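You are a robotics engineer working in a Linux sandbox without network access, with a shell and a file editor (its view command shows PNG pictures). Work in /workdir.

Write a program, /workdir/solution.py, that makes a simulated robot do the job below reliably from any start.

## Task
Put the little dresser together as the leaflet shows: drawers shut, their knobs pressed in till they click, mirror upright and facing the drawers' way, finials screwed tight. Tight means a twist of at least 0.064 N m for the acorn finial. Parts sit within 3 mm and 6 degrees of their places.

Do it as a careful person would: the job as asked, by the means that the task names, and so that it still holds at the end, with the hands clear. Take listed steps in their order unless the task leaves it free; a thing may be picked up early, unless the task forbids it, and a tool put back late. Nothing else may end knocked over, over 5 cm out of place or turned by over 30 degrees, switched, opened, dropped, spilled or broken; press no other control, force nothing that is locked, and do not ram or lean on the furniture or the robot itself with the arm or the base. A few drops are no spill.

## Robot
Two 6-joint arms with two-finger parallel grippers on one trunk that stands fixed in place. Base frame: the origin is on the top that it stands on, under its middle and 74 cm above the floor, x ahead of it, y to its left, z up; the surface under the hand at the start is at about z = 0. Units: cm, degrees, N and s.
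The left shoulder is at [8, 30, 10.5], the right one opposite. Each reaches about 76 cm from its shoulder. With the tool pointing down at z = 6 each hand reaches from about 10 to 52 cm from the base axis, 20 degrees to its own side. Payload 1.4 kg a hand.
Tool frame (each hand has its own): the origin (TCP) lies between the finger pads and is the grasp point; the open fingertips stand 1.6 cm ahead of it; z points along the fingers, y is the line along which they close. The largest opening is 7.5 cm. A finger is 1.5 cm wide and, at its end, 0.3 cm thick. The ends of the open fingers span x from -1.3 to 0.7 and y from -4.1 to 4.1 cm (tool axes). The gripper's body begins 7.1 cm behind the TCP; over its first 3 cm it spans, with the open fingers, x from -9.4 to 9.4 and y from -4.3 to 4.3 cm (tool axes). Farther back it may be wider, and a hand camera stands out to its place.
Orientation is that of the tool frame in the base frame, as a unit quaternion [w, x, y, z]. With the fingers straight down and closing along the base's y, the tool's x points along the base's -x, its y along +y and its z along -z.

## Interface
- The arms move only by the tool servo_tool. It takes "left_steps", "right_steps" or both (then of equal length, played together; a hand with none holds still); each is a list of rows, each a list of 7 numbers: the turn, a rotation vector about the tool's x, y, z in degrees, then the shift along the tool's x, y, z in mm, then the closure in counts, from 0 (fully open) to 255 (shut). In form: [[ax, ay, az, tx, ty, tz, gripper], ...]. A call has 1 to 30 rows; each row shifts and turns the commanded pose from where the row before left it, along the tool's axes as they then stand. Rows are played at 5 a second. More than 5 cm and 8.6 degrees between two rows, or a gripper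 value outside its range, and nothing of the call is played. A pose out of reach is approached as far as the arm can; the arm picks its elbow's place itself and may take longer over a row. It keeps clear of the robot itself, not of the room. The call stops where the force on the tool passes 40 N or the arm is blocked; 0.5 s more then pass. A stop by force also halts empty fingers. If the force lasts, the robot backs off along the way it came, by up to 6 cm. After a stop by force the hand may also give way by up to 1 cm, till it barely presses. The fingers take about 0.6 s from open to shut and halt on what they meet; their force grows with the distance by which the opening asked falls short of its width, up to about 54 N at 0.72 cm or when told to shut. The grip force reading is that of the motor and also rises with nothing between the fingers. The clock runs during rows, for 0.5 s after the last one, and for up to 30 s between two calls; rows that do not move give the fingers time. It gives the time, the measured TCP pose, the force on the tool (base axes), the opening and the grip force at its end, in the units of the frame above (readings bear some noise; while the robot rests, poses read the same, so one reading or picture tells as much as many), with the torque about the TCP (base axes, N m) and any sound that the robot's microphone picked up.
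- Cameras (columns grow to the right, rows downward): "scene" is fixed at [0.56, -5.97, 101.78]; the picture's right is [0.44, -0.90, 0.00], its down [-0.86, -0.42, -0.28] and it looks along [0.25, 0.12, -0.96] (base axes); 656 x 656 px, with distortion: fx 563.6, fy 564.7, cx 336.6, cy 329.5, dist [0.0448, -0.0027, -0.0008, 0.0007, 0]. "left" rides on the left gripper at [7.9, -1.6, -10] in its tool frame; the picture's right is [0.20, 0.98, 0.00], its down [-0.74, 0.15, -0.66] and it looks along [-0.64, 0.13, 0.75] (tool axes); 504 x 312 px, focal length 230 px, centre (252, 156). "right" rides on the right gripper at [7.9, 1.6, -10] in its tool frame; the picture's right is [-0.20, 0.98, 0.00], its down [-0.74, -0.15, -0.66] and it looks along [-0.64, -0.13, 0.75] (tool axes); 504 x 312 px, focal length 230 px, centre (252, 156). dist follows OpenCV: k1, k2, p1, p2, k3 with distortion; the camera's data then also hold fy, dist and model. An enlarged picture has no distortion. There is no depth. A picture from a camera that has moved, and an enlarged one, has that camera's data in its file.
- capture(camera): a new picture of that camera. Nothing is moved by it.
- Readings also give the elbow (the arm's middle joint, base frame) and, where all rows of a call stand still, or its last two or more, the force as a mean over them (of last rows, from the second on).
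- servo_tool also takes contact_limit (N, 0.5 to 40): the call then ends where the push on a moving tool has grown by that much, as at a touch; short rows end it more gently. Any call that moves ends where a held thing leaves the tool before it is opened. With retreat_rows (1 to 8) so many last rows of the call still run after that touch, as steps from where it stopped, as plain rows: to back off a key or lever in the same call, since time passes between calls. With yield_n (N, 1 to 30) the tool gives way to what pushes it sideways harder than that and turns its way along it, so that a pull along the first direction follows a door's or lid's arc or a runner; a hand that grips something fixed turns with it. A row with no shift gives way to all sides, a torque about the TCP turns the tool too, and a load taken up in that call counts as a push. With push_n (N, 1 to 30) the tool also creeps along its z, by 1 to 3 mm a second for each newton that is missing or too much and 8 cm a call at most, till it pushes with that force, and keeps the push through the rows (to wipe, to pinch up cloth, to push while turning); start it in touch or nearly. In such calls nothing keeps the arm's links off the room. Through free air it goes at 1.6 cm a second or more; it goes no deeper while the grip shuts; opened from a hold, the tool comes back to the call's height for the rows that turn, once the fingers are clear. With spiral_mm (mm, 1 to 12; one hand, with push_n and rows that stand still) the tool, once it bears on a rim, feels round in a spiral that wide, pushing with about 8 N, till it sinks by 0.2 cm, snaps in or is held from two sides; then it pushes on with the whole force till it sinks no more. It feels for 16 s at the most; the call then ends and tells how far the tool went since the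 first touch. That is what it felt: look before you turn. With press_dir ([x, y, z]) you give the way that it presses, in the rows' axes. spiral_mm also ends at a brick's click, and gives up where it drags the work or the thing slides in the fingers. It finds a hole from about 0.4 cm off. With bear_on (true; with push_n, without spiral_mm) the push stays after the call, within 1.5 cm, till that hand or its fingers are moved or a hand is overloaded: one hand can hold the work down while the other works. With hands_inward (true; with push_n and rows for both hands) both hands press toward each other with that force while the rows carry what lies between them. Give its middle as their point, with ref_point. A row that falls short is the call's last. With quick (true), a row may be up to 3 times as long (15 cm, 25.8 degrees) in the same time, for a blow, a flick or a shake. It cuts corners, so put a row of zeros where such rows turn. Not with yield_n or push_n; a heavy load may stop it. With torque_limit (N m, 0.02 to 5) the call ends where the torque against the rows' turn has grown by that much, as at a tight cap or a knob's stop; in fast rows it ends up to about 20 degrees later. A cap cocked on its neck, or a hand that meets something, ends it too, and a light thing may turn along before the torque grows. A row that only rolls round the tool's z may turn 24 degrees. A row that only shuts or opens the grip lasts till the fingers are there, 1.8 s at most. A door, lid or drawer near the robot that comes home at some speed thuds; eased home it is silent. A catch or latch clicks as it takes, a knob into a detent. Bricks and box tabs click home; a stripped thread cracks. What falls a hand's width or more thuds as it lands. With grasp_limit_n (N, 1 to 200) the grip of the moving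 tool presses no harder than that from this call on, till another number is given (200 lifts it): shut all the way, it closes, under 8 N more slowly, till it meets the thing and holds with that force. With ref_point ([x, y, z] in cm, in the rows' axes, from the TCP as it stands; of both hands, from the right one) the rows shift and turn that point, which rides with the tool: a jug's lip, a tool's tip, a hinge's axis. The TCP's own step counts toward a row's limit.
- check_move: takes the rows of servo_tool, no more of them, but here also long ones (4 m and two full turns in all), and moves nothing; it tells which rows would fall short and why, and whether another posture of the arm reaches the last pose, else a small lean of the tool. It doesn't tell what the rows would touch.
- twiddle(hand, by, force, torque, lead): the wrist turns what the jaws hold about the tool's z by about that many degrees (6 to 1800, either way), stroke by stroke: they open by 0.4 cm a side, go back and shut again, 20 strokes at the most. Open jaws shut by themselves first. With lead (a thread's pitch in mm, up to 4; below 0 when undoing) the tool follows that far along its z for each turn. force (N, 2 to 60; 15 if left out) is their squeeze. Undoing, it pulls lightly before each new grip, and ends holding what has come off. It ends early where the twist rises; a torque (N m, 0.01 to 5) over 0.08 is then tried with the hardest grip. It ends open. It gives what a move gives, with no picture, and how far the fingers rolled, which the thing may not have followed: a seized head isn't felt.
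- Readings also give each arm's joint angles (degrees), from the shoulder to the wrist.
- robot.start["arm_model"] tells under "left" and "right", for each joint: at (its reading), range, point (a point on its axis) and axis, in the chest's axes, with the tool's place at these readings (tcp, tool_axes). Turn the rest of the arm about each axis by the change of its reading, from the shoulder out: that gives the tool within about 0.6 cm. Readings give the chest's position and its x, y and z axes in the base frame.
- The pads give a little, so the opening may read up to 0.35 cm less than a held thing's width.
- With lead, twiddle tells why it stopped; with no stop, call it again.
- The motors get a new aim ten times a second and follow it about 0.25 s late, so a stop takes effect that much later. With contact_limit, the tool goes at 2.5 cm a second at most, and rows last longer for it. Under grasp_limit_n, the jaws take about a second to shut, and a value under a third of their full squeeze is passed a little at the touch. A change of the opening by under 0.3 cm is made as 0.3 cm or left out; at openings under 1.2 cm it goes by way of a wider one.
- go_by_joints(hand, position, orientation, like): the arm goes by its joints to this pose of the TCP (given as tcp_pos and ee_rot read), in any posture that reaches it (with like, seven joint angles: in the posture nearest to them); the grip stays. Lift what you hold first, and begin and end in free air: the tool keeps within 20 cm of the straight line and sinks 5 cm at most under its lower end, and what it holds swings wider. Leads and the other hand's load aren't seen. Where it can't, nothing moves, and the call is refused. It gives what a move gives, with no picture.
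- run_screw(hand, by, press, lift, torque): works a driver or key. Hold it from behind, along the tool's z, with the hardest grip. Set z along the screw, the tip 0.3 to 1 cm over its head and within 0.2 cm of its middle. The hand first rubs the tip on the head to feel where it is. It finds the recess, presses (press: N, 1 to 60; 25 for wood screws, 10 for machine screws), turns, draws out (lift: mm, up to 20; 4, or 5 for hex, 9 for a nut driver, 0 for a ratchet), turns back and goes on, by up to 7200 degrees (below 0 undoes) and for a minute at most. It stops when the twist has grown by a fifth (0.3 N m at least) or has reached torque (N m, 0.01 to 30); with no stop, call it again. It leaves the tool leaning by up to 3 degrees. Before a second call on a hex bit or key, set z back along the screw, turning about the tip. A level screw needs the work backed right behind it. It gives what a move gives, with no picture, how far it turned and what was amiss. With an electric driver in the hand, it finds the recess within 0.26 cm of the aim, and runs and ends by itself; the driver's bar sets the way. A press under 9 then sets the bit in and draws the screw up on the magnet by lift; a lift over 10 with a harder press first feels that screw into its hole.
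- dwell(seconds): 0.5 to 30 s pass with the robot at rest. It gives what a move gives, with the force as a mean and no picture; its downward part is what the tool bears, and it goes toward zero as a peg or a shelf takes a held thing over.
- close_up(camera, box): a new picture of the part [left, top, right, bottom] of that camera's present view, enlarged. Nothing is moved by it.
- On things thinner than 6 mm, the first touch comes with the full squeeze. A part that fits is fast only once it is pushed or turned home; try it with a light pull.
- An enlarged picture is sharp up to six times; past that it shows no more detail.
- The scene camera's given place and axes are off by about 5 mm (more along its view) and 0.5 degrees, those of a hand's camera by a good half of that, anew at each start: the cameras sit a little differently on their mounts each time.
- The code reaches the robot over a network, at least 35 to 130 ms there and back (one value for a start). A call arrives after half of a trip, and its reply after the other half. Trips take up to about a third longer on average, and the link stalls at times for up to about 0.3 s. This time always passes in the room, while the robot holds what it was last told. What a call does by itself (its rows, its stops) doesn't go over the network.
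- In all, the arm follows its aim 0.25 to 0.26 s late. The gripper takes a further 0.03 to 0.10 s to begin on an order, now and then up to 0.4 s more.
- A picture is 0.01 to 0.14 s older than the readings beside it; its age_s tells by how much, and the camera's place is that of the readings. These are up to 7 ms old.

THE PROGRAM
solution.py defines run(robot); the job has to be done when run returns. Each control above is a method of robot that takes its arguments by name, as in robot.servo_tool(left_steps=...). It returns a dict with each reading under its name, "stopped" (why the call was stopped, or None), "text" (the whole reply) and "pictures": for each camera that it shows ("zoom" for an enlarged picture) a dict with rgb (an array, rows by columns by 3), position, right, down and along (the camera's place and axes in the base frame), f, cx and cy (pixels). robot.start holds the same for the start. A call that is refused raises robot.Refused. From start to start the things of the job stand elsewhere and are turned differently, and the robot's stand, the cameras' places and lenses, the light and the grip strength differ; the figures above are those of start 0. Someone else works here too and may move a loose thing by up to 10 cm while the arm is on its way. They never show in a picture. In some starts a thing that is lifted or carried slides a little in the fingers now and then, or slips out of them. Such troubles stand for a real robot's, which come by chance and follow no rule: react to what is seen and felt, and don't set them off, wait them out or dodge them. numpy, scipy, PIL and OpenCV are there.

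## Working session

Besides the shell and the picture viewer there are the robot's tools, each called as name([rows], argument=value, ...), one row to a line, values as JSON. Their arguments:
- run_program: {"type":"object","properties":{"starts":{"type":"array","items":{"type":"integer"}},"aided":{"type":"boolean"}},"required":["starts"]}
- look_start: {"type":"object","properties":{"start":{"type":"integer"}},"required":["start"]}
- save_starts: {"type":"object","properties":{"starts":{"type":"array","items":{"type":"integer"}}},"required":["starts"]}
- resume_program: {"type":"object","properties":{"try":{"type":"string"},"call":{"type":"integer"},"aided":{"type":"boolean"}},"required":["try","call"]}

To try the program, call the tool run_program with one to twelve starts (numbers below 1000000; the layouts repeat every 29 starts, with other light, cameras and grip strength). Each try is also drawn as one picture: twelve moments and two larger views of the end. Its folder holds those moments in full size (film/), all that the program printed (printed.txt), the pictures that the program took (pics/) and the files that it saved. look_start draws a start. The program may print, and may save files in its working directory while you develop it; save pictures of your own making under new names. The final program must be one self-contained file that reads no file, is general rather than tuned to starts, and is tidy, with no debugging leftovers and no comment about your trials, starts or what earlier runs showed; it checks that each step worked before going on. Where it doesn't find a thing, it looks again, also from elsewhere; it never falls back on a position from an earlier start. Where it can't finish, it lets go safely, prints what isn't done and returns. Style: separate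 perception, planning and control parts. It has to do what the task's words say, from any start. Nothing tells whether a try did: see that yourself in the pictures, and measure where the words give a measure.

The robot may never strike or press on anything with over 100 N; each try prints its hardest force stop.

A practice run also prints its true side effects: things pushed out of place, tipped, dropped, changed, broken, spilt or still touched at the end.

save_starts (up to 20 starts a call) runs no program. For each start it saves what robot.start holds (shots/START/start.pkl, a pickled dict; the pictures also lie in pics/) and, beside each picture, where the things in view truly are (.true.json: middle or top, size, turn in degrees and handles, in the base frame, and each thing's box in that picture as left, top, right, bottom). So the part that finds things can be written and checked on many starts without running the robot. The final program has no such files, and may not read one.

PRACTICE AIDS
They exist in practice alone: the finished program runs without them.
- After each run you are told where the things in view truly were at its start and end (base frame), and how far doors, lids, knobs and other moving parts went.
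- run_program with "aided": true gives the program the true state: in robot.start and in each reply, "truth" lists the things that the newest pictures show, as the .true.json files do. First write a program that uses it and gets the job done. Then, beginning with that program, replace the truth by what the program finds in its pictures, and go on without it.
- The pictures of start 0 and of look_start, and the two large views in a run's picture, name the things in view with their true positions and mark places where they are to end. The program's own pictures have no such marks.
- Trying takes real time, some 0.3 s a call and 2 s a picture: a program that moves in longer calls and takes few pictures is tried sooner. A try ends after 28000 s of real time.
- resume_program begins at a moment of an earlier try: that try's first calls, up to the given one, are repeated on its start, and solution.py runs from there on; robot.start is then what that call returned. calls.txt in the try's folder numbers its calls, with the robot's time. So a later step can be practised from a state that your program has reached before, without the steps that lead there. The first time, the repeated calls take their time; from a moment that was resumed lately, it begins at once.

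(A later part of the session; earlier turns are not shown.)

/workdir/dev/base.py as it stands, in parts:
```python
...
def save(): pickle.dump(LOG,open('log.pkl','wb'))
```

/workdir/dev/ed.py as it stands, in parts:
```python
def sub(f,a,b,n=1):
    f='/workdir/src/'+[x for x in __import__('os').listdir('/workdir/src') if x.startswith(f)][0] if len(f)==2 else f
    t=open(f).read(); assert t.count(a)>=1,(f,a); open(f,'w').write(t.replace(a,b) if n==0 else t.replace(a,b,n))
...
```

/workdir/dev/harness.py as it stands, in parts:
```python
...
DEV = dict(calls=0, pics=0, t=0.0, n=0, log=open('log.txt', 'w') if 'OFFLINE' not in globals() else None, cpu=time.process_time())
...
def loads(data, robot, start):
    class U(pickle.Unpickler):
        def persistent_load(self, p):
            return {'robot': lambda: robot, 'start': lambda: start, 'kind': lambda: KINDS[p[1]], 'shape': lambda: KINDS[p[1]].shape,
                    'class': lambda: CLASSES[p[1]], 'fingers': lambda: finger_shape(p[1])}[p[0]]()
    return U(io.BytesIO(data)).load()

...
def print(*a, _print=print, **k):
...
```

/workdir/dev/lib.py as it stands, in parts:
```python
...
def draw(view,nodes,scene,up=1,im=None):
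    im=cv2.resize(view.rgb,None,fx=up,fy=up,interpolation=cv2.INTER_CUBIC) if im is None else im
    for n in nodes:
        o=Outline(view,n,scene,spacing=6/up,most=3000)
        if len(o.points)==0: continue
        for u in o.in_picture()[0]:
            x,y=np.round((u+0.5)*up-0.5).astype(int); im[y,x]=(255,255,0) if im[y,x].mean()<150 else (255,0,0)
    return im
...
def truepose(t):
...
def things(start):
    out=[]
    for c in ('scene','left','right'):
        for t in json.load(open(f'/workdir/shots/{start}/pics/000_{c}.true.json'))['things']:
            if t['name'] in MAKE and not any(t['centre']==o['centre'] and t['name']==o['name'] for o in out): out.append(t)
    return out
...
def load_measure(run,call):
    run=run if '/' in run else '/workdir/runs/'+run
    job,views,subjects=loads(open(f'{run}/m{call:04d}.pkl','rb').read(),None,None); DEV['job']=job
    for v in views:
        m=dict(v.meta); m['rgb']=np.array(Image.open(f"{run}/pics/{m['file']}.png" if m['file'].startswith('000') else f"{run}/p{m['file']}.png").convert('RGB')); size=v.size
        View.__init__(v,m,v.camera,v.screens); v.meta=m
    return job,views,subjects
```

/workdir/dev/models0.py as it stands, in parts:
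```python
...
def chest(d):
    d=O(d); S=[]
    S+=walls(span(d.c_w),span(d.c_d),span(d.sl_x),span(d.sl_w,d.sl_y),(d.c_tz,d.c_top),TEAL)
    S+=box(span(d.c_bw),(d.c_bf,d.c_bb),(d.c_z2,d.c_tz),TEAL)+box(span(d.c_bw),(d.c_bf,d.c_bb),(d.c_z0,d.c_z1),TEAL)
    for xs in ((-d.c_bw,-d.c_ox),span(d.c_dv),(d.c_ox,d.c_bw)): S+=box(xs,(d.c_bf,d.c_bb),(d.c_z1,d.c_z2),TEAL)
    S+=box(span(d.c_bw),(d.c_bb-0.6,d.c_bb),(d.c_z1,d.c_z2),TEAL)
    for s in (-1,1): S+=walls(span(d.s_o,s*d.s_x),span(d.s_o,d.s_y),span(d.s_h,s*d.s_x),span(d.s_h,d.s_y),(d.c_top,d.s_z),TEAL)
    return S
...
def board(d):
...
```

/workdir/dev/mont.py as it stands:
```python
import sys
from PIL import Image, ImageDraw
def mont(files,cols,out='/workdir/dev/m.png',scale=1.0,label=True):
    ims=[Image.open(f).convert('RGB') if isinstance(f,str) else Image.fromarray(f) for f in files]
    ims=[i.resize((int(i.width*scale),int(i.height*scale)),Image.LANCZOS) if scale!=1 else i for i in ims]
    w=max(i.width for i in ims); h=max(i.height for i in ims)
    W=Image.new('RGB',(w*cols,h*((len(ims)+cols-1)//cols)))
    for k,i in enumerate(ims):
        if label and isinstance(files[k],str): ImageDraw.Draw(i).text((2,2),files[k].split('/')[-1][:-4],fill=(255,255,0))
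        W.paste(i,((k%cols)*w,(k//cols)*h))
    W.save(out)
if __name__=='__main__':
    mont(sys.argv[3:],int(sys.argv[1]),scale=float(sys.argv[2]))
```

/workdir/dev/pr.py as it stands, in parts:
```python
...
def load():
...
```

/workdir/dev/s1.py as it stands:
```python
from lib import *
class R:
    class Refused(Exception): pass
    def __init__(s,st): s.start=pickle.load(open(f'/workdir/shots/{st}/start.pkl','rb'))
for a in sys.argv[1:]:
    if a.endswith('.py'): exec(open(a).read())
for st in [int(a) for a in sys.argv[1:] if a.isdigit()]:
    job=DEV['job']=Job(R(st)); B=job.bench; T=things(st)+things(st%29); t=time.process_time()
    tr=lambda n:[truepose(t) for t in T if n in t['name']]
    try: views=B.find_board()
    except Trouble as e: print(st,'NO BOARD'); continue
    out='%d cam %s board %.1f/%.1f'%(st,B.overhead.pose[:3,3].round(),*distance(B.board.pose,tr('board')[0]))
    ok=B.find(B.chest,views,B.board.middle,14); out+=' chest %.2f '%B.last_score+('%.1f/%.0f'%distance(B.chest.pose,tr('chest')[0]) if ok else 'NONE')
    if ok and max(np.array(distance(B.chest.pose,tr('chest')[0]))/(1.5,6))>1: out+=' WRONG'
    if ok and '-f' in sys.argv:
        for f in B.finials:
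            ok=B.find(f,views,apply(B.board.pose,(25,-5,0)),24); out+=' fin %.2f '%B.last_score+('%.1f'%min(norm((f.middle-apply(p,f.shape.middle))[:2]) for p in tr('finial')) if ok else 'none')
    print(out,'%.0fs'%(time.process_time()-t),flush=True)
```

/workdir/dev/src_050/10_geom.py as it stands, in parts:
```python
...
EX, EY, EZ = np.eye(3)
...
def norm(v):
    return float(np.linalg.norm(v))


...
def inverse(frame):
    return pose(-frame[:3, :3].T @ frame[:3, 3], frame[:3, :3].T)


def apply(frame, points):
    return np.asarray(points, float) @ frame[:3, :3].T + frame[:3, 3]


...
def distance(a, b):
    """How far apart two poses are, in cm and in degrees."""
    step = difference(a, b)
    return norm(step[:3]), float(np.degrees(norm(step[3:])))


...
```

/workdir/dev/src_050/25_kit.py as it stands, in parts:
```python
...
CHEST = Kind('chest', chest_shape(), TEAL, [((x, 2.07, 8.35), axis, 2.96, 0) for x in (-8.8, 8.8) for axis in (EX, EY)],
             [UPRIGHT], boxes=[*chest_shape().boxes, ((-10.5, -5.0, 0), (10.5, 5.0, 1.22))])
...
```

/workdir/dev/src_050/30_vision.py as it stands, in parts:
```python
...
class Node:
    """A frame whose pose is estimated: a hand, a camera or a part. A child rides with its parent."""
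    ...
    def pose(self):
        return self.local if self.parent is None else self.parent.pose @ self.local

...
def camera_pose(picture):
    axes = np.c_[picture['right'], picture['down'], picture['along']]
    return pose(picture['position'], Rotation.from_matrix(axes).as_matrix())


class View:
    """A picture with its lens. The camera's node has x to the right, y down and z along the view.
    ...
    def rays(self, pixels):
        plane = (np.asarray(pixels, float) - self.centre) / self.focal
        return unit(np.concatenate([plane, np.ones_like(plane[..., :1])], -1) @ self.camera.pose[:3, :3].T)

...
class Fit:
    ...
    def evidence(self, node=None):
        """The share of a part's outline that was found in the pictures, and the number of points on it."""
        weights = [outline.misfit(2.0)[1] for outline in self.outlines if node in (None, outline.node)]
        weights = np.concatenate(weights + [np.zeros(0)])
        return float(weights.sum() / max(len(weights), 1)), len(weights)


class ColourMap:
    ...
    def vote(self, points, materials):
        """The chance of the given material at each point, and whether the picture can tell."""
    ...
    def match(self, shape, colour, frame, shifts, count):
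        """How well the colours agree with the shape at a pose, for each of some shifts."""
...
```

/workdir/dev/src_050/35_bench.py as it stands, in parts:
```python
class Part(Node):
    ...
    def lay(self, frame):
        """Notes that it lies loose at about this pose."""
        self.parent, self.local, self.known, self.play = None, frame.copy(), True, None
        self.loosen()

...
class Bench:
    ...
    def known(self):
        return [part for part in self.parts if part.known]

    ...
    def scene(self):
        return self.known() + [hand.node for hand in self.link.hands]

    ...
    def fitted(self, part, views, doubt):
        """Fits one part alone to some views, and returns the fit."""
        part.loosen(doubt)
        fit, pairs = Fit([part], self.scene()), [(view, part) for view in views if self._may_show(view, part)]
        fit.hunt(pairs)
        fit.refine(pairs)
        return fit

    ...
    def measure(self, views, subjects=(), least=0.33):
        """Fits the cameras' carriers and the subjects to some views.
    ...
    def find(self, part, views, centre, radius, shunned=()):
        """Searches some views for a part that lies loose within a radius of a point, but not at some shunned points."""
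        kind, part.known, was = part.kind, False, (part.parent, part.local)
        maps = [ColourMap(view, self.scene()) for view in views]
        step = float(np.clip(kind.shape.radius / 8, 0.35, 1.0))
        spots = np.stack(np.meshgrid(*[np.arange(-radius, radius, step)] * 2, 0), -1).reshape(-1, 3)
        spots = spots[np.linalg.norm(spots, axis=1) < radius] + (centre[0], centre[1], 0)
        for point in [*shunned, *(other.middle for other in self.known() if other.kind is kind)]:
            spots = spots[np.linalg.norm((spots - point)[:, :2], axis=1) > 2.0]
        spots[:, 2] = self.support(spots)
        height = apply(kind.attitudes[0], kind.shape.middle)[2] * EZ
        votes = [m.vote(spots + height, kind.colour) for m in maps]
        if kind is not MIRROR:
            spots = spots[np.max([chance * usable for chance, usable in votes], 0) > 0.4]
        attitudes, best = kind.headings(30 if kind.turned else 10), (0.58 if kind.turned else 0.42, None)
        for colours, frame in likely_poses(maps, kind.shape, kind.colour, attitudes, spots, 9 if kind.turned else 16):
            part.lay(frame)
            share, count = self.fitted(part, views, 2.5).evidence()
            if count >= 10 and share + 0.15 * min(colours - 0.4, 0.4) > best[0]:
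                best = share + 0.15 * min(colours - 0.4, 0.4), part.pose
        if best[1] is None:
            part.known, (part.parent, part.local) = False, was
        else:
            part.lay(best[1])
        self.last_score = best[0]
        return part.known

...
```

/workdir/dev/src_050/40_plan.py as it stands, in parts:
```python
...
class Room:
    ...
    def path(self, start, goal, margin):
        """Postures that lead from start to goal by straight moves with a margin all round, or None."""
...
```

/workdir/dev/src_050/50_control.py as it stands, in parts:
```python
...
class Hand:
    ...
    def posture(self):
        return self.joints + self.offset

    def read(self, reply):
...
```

View /workdir/dev/m.png

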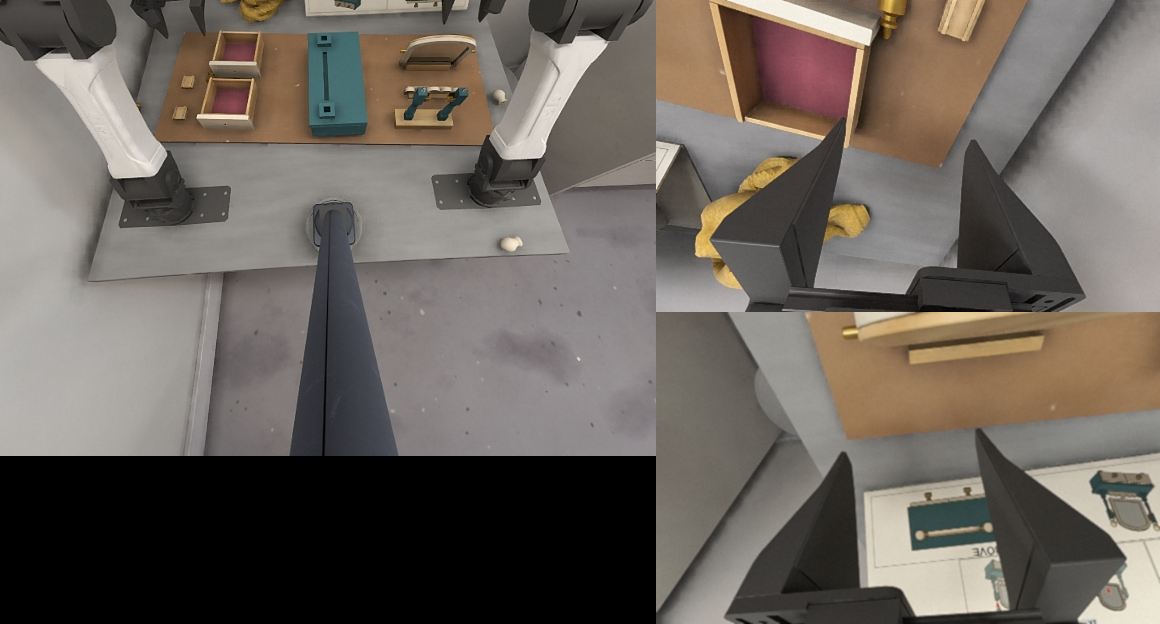

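```bash
cd /workdir/dev; python3 - <<'EOF'
from lib import *
for s in range(29):
    T=things(s); g=lambda n:[t['tilt'] for t in T if n in t['name']]
    if max(g('scall')+g('arched')+g('post'))>1: print(s,g('scall'),g('arched'),g('post'))
EOF
cat > e52.py <<'EOF'
from ed import *
sub('35',"""        height = apply(kind.attitudes[0], kind.shape.middle)[2] * EZ
        votes = [m.vote(spots + height, kind.colour) for m in maps]
""","""        probes = apply(kind.attitudes[0], kind.shape.middle)[2] * EZ + np.array([0 * EX] + [6 * EX, -6 * EX, 6 * EY, -6 * EY] * (kind is CHEST))
        votes = [m.vote(spots + probe, kind.colour) for m in maps for probe in probes]
""")
EOF
python3 e52.py; cat > z5.py <<'EOF'
_lp=likely_poses
def likely_poses(maps,shape,colour,att,spots,*a):
    r=_lp(maps,shape,colour,att,spots,*a)
    if shape is CHEST.shape:
        B=DEV['job'].bench; T=tr('chest')[0]; T=B.board.pose@inverse(tr('board')[0])@T
        print('  spots',len(spots),'near true',(np.linalg.norm((spots-T[:3,3])[:,:2],axis=1)<1).sum(),[('%.2f'%s,np.round(distance(f,T),1).tolist()) for s,f in r],'true',[m.match(shape,colour,T,np.zeros((1,3)),16).round(2) for m in maps])
        for f in [T]+[f for _,f in r]:
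            B.chest.lay(f); print('    ',np.round(B.fitted(B.chest,views,2.5).evidence(),2),np.round(distance(B.chest.pose,T),1))
    return r
EOF
python3 s1.py z5.py 22 32 36 > /tmp/a.txt & python3 s1.py z5.py 40 24 111; wait; cat /tmp/a.txt; sed -n 1,135p ../src/30_vision.py
```

```text
3 [0] [0] [0, 7]
5 [0] [0] [0, 8]
11 [0] [0] [0, 9]
24 [16] [15] [7, 7]
25 [0] [0] [0, 7]
26 [0] [0] [0, 8]
40 cam [ -37. -158.  150.] board 0.9/0.0 chest 0.73 1.0/1 11s
24 cam [ -40. -152.   48.] board 1.8/0.2 chest 0.42 NONE 10s
111 cam [-26. -70. 115.] board 0.4/0.2 chest 0.53 0.5/0 11s
22 cam [  0. -79. 113.] board 0.4/0.4 chest 0.77 0.4/1 12s
32 cam [ -68. -147.  141.] board 0.5/0.4 chest 0.42 NONE 11s
36 cam [ -20. -126.  109.] board 2.1/0.5 chest 0.70 2.0/0 WRONG 9s


# ======================================================================================================
# Perception: finding shapes in pictures and fitting their edges
# ======================================================================================================

# Looks of each material: log brightness beside the board's cork, log red over green, log blue over green.
LOOKS = np.array([(-0.1, -0.37, 0.02), (0.48, 0.09, -0.12), (0.21, 0.19, -0.29), (-0.1, 0.24, -0.72),
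                  (-0.35, 0.55, 0.06), (0.3, 0.03, -0.03), (0.0, 0.0, 0.0), (-0.8, 0.02, -0.02),
                  (0.0, 0.26, -0.28), (0.24, 0.04, -0.03)], np.float32)
LOOK_SPREADS = np.array([(0.4, 0.12, 0.06), (0.2, 0.035, 0.045), (0.22, 0.04, 0.055), (0.4, 0.08, 0.16),
                         (0.3, 0.1, 0.07), (9, 9, 9), (9, 9, 9), (0.4, 0.05, 0.05),
                         (0.16, 0.04, 0.045), (0.3, 0.035, 0.04)], np.float32)


def twist_matrix(frame):
    """Turns a small step along and about a frame's axes into the step of the frame that it is given in."""
    result = np.zeros((6, 6))
    result[:3, :3] = result[3:, 3:] = frame[:3, :3]
    result[:3, 3:] = np.cross(frame[:3, 3], frame[:3, :3].T).T
    return result


class Node:
    """A frame whose pose is estimated: a hand, a camera or a part. A child rides with its parent."""

    def __init__(self, name, local=np.eye(4), shape=None, parent=None):
        self.name, self.shape, self.parent = name, shape, parent
        self.local, self.cov = local.copy(), np.zeros((6, 6))

    @property
    def pose(self):
        return self.local if self.parent is None else self.parent.pose @ self.local

    def chain(self):
        return [self] + (self.parent.chain() if self.parent else [])

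    def place(self, frame):
        self.local = frame.copy() if self.parent is None else inverse(self.parent.pose) @ frame

    def doubt(self, cm, degrees, about=None):
        """Sets how unsure the pose is, along and about the axes of a frame (by default its own)."""
        spread = np.r_[np.broadcast_to(cm, 3), np.radians(np.broadcast_to(degrees, 3))]
        root = (np.eye(6) if about is None else twist_matrix(inverse(self.pose) @ about)) * spread
        self.cov = root @ root.T


def camera_pose(picture):
    axes = np.c_[picture['right'], picture['down'], picture['along']]
    return pose(picture['position'], Rotation.from_matrix(axes).as_matrix())


class View:
    """A picture with its lens. The camera's node has x to the right, y down and z along the view.

    Screens are spheres that may hide things: the robot's arms."""

    def __init__(self, picture, camera, screens=np.zeros((0, 4))):
        self.camera, self.screens, self.rgb = camera, screens, np.ascontiguousarray(picture['rgb'])
        self.focal = np.array([picture['f'], picture.get('fy', picture['f'])], float)
        self.centre = np.array([picture['cx'], picture['cy']], float) - 0.5
        if picture.get('dist') is not None:
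            lens = np.array([[self.focal[0], 0, self.centre[0]], [0, self.focal[1], self.centre[1]], [0, 0, 1]])
            self.rgb = cv2.undistort(self.rgb, lens, np.asarray(picture['dist'], float))
        self.size = np.array(self.rgb.shape[1::-1])
        smooth = cv2.GaussianBlur(self.rgb.astype(np.float32), (0, 0), 0.7)
        logs = np.log(smooth + 12)
        self.looks = np.dstack([np.log(smooth @ np.float32([0.3, 0.59, 0.11]) + 20),
                                logs[..., 0] - logs[..., 1], logs[..., 2] - logs[..., 1]]).astype(np.float32)

    def frozen(self):
        """The same view, but its camera stays where it is now."""
        view = copy.copy(self)
        view.camera = Node(self.camera.name, self.camera.pose)
        return view

    def project(self, points):
        """Pixels and depths of points in the base frame."""
        local = apply(inverse(self.camera.pose), points)
        return local[..., :2] / np.maximum(local[..., 2:], 1e-3) * self.focal + self.centre, local[..., 2]

    def rays(self, pixels):
        plane = (np.asarray(pixels, float) - self.centre) / self.focal
        return unit(np.concatenate([plane, np.ones_like(plane[..., :1])], -1) @ self.camera.pose[:3, :3].T)

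    def inside(self, pixels, border=0):
        return np.all((pixels >= border) & (pixels <= self.size - 1 - border), -1)

    def sample(self, pixels):
        pixels = np.asarray(pixels, np.float32)
        return cv2.remap(self.looks, pixels[..., 0], pixels[..., 1], cv2.INTER_LINEAR, borderMode=cv2.BORDER_REPLICATE)

    def likeness(self):
        """For each pixel, the chance of each material. The cork, where it shows, sets the exposure and the cast."""
        pixels = self.looks[::4, ::4].reshape(-1, 3)
        cork = pixels[np.abs(pixels[:, 1:] - LOOKS[CORK, 1:]).max(1) < 0.09]
        cast_of_light = np.median(cork, 0) - LOOKS[CORK] if len(cork) > 0.03 * len(pixels) else (4.85, 0, 0)
        offs = (self.looks[:, :, None] - np.float32(cast_of_light) - LOOKS) / LOOK_SPREADS
        chances = (1 + np.sum(offs ** 2, 3) / 5) ** -4 / np.sqrt(LOOK_SPREADS.prod(1))
        return chances / (chances.sum(2, keepdims=True) + 0.01)


def cast(nodes, eye, rays):
    """What rays meet first among the nodes: distance, index of the node, material and normal."""
    depth, owner = np.full(len(rays), 1e3), np.full(len(rays), -1)
    material, normal = np.full(len(rays), UNKNOWN), np.zeros((len(rays), 3))
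    for index, node in enumerate(nodes):
        frame = node.pose
        far, stuff, face = node.shape.cast(apply(inverse(frame), eye), rays @ frame[:3, :3])
        first = far < depth
        depth[first], owner[first], material[first] = far[first], index, stuff[first]
        normal[first] = face[first] @ frame[:3, :3].T
    return depth, owner, material, normal


def screened(spheres, eye, rays):
    """Distance along each ray to the first of the spheres that it passes through."""
    centres = spheres[:, :3] - eye
    along = rays @ centres.T
    inside = (np.sum(centres ** 2, 1) - along ** 2 < spheres[:, 3] ** 2) & (along > spheres[:, 3])
    return np.where(inside, along, 1e3).min(1, initial=1e3)


class Outline:
    """Points on the edges of one part that a view should show, with the change of looks across each."""

    def __init__(self, view, node, scene, spacing=4.0, most=300):
        self.view, self.node = view, node
        frame, eye = node.pose, view.camera.pose[:3, 3]
        edges = node.shape.edges
        front = np.einsum('nkc,nc->nk', edges[:, 2:], apply(inverse(frame), eye) - edges[:, 0]) > 0
        rim = front[:, 0] != front[:, 1]
        crease = node.shape.creased & (np.sum(edges[:, 2] * edges[:, 3], 1) < 0.87) & front.all(1)
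        ends = apply(frame, edges[:, :2])
        pixels, depths = view.project(ends)
```

```bash
cd /workdir/dev; sed -n 40,60p lib.py; cat > s2.py <<'EOF'
from lib import *
class R:
    class Refused(Exception): pass
def job_at(run,call):
    fs=sorted(glob.glob(f'/workdir/runs/{run}/m*.pkl')); f=[f for f in fs if int(f[-8:-4])<=call][-1]
    return loads(open(f,'rb').read(),R(),None)[0]
def loo(o):
    if not o.samples: return np.zeros(0)
    return np.array([o.weights[i:i+6]@np.linalg.lstsq(o.precision[i:i+6,i:i+6],o.weights[i:i+6],rcond=1e-6)[0] for i in range(0,len(o.weights),6)])
if __name__=='__main__':
    for c in (10,16,21,28,34,42):
        j=job_at('050_start24',c); print(24,c,[loo(h.offsets).round().astype(int).tolist() for h in j.link.hands])
    for r in sorted(glob.glob('/workdir/runs/050_start*')):
        r=os.path.basename(r); out=[]
        for c in (15,30,60,150,300,500,700,900,1100):
            j=job_at(r,c); out.append('/'.join('%d'%loo(h.offsets).max(initial=0) for h in j.link.hands))
        print(r,*out)
EOF
python3 s2.py
```

```text
def load_measure(run,call):
    run=run if '/' in run else '/workdir/runs/'+run
    job,views,subjects=loads(open(f'{run}/m{call:04d}.pkl','rb').read(),None,None); DEV['job']=job
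    for v in views:
        m=dict(v.meta); m['rgb']=np.array(Image.open(f"{run}/pics/{m['file']}.png" if m['file'].startswith('000') else f"{run}/p{m['file']}.png").convert('RGB')); size=v.size
        View.__init__(v,m,v.camera,v.screens); v.meta=m
    return job,views,subjects
24 10 [[2, 1, 2], [5, 4]]
24 16 [[2, 1, 2], [31, 42, 73]]
24 21 [[2, 1, 3, 2], [32, 36, 42, 6, 6]]
24 28 [[2, 1, 3, 2], [43, 46, 45, 6, 1, 33]]
24 34 [[2, 1, 3, 1, 1], [42, 49, 45, 6, 0, 7, 6, 0, 4]]
24 42 [[2, 1, 6, 1, 2, 9], [42, 49, 45, 6, 0, 7, 6, 0, 4]]
050_start17 1/3 1/4 1/4 2/4 8/5 8/8 5/4 7/5 8/5
050_start2 4/3 2/2 4/4 4/4 6/5 7/6 6/6 6/12 14/5
050_start20 2/1 2/1 5/1 5/2 6/7 20/10 6/6 6/6 7/6
050_start21 3/2 6/2 4/4 5/7 7/7 7/5 4/4 10/13 10/13
050_start22 1/6 2/8 1/6 12/9 12/9 12/9 12/9 12/9 12/9
050_start23 6/4 6/4 2/4 6/6 13/7 9/7 10/6 16/44 11/41
050_start24 2/4 2/48 6/49 6/47 6/47 6/47 6/47 6/47 6/47
050_start25 2/0 2/0 1/1 3/2 13/2 12/5 13/7 13/6 13/7
050_start26 2/2 2/1 2/1 4/6 11/14 10/14 15/6 4/4 11/6
050_start27 0/3 2/3 2/3 5/4 4/4 4/11 4/10 9/11 5/12
050_start28 5/3 7/3 3/3 4/4 4/3 5/5 6/5 8/5 9/5
050_start9 4/1 5/2 5/3 2/3 5/5 22/7 4/6 4/7 4/7
```

```bash
cd /workdir/dev; cat > s4.py <<'EOF'
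from lib import *
ims=[]
for c in map(int,sys.argv[2:]):
    job,views,subj=load_measure(sys.argv[1],c); B=job.bench; v=[v for v in views if v.camera is job.link.right.camera][0]
    ims.append(draw(v,B.known(),B.scene())); h=job.link.right; o=h.offset.copy(); p=h.pose; print(c,'sd',np.sqrt(np.diag(h.offset_cov)),'q',h.posture.round())
    B.measure(views,subj); ims.append(draw(v,B.known(),B.scene())); print(o,h.offset,(h.pose-p)[:3,3])
Image.fromarray(np.vstack([np.hstack(ims[i:i+2]) for i in range(0,len(ims),2)])).save('m.png')
EOF
python3 s4.py 050_start24 6 10
```

```text
6 sd [1.49 1.34 1.37 1.   1.38 1.26] q [  0. -28.  21. -24.  -0.   0.]
[ 2.81  2.12  0.83 -0.77 -2.4  -3.25] [ 4.25  3.14  0.69 -0.6  -3.45 -3.38] [ 0.13  0.25 -0.3 ]
10 sd [1.48 1.1  1.16 1.23 1.4  1.18] q [  40.  -30.   24.  -31.   20. -106.]
[ 1.67  4.03  0.49 -1.49 -1.97 -1.65] [ 3.17  2.79 -0.78 -0.21 -1.16 -2.21] [-1.21  0.12  1.18]
```

View /workdir/dev/m.png

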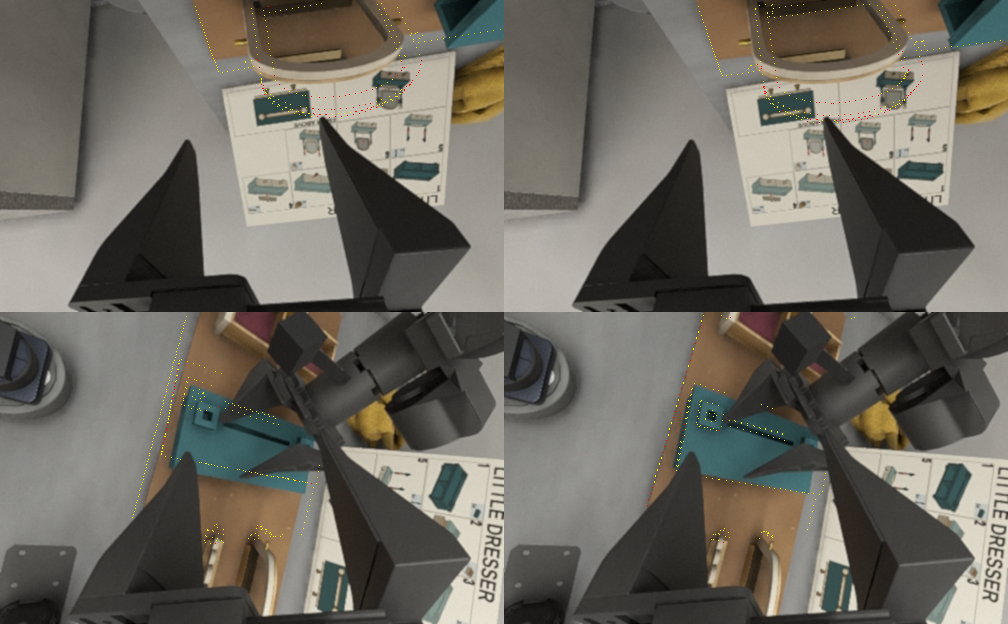

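```bash
cd /workdir/dev; cat > s5.py <<'EOF'
from s2 import *
for r in sorted(glob.glob('/workdir/runs/050_start*'))+['048_start19','048_start7','048_start5']:
    r=os.path.basename(r); st=int(r.split('start')[1]); T=truepose([t for t in things(st) if 'board' in t['name']][0]); out=[]
    for c in (30,100,400):
        j=job_at(r,c)
        for h in j.link.hands:
            o=h.offsets; e=o.FOOTING*np.einsum('bkj,bj->k',o.states[:,3:],o.weights.reshape(-1,6)); out.append(e[:2].round(1))
    j=job_at(r,30); print(st,'frame',(j.bench.board.pose-T)[:2,3].round(1),*out)
for st,pts in ((82,[(89,481),(120,365),(150,232),(568,452),(300,467),(520,290)]),):
    p=pickle.load(open(f'/workdir/shots/{st}/start.pkl','rb'))['pictures']['scene']; v=View(p,Node('',camera_pose(p)))
    K=np.array([[p['f'],0,p['cx']],[0,p['f'],p['cy']],[0,0,1]]); u=cv2.undistortPoints(np.array(pts,float)[:,None],K,np.array(p.get('dist') or [0]*5,float),P=K)[:,0]
    R=v.rays(u); e=v.camera.pose[:3,3]; print((e-R*e[2]/R[:,2:]).round(1))
EOF
python3 s5.py
```

```text
17 frame [-0.1  0.3] [0.2 0.4] [-0.8  0.4] [0.4 0.4] [-0.7  0.3] [0.5 0.3] [-0.6  0.3]
2 frame [ 0.  -0.5] [-0.9 -0.4] [-0.1 -0.4] [-1.1 -0.6] [-0.  -0.4] [-1.1 -0.7] [ 0.1 -0.4]
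20 frame [-0.7  0.8] [0.2 0.3] [-0.8  0.5] [0.5 0.6] [-0.8  0.7] [0.5 0.5] [-0.7  0.5]
21 frame [0.1 0.5] [1.2 0.5] [0.8 1. ] [1.4 0.7] [0.8 1. ] [1.4 0.7] [0.9 0.9]
22 frame [ 0.4 -0.2] [-0.9  0.3] [ 1.3 -0.1] [-1.   0.4] [ 1.4 -0.1] [-1.   0.4] [ 1.4 -0.1]
23 frame [0.5 0.1] [ 0.8 -0.1] [ 1.4 -0.2] [1.8 0. ] [ 1.4 -0.2] [1.9 0.1] [ 1.6 -0.2]
24 frame [-1.6  0.8] [-0.8  1. ] [-2.4  0.9] [-0.9  0.8] [-2.5  1.2] [-0.9  0.7] [-2.5  1.2]
25 frame [ 0.3 -0.1] [ 0.5 -0.1] [ 0.1 -0.3] [ 0.6 -0.2] [ 0.2 -0.1] [ 0.6 -0.2] [ 0.4 -0.2]
26 frame [-0.6  0.1] [ 0.1 -0.1] [-1.   0.2] [0.7 0.4] [-1.   0.2] [0.7 0.4] [-0.9  0.3]
27 frame [0.4 0.9] [-0.2  0.6] [0.8 0.6] [-0.2  0.9] [1.  0.8] [-0.3  0.9] [1.  0.8]
28 frame [ 0.9 -1.1] [ 1.8 -1. ] [ 0.2 -1. ] [ 2.  -0.9] [ 0.3 -1. ] [ 2.1 -1. ] [ 0.5 -1.2]
9 frame [0.1 0.3] [-0.2 -0.2] [-0.5  0.4] [-0.4  0.3] [-0.4  0.4] [-0.3  0.5] [-0.1  0.4]
19 frame [-1.9  0.1] [-1.9 -0. ] [-1.3  0.1] [-1.9 -0.3] [-1.3 -0.1] [-1.9 -0.4] [-1.2 -0.1]
7 frame [0.4 0.4] [1.2 0.5] [2.5 0.6] [1.3 0.8] [2.7 0.5] [1.4 0.8] [2.7 0.6]
5 frame [-0.4  0.2] [-0.3  0.3] [-1.1  0.3] [-0.3  0.4] [-1.   0.3] [-0.3  0.4] [-1.2  0.3]Traceback (most recent call last):
  File "/workdir/dev/s5.py", line 11, in <module>
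    K=np.array([[p['f'],0,p['cx']],[0,p['f'],p['cy']],[0,0,1]]); u=cv2.undistortPoints(np.array(pts,float)[:,None],K,np.array(p.get('dist') or [0]*5,float),P=K)[:,0]
                                                                                                                              ^^^^^^^^^^^^^^^^^^^^^^
ValueError: The truth value of an array with more than one element is ambiguous. Use a.any() or a.all()
```

```bash
cd /workdir; ls; wc -l src/*.py; ls dev | head -100; ls runs | tail -30
```

```text
dev
pics
runs
shots
solution.py
src
start0
    17 src/00_head.py
   180 src/10_geom.py
   103 src/20_shapes.py
   133 src/25_kit.py
   391 src/30_vision.py
   305 src/35_bench.py
   355 src/40_plan.py
   331 src/45_planner.py
   362 src/50_control.py
   512 src/55_skills.py
   402 src/60_job.py
  3091 total
D.json
ba.py
ba2.py
base.py
build.py
e.py
e1.py
e2.py
e3.py
e4.py
e49.py
e5.py
e50.py
e51.py
e52.py
e6.py
e7.py
e_.py
ed.py
f1.py
f2.py
f3.py
g1.py
harness.py
j0.pkl
j16.pkl
kin.py
lg.sh
lib.py
m.png
m2.png
mk.sh
mkstate.py
mock.py
models0.py
mont.py
ov.py
pr.py
pr2.py
pr3.py
pr4.py
probe.py
rep.py
s1.py
s2.py
s3.py
s4.py
s5.py
selfrows.pkl
showbrace.py
skip.py
src_046
src_048
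src_050
src_old
t1.py
t10.py
t11.py
t12.py
t13.py
t14.py
t15.py
t16.py
t17.py
t18.py
t19.py
t2.py
t20.py
t21.py
t22.py
t23.py
t24.py
t25.py
t26.py
t27.py
t28.py
t29.py
t3.py
t30.py
t31.py
t32.py
t33.py
t34.py
t4.py
t5.py
t6.py
t7.py
t8.py
t9.py
tr.py
x.py
x1.py
x2.py
x3.py
x4.py
y1.py
y2.py
y3.py
y4.py
y5.py
046_start7
046_start8
046_start9
048_start0
048_start11
048_start12
048_start14
048_start16
048_start17
048_start19
048_start2
048_start5
048_start7
048_start8
048_start9
049_start0
049_start14
049_start5
050_start17
050_start2
050_start20
050_start21
050_start22
050_start23
050_start24
050_start25
050_start26
050_start27
050_start28
050_start9
```

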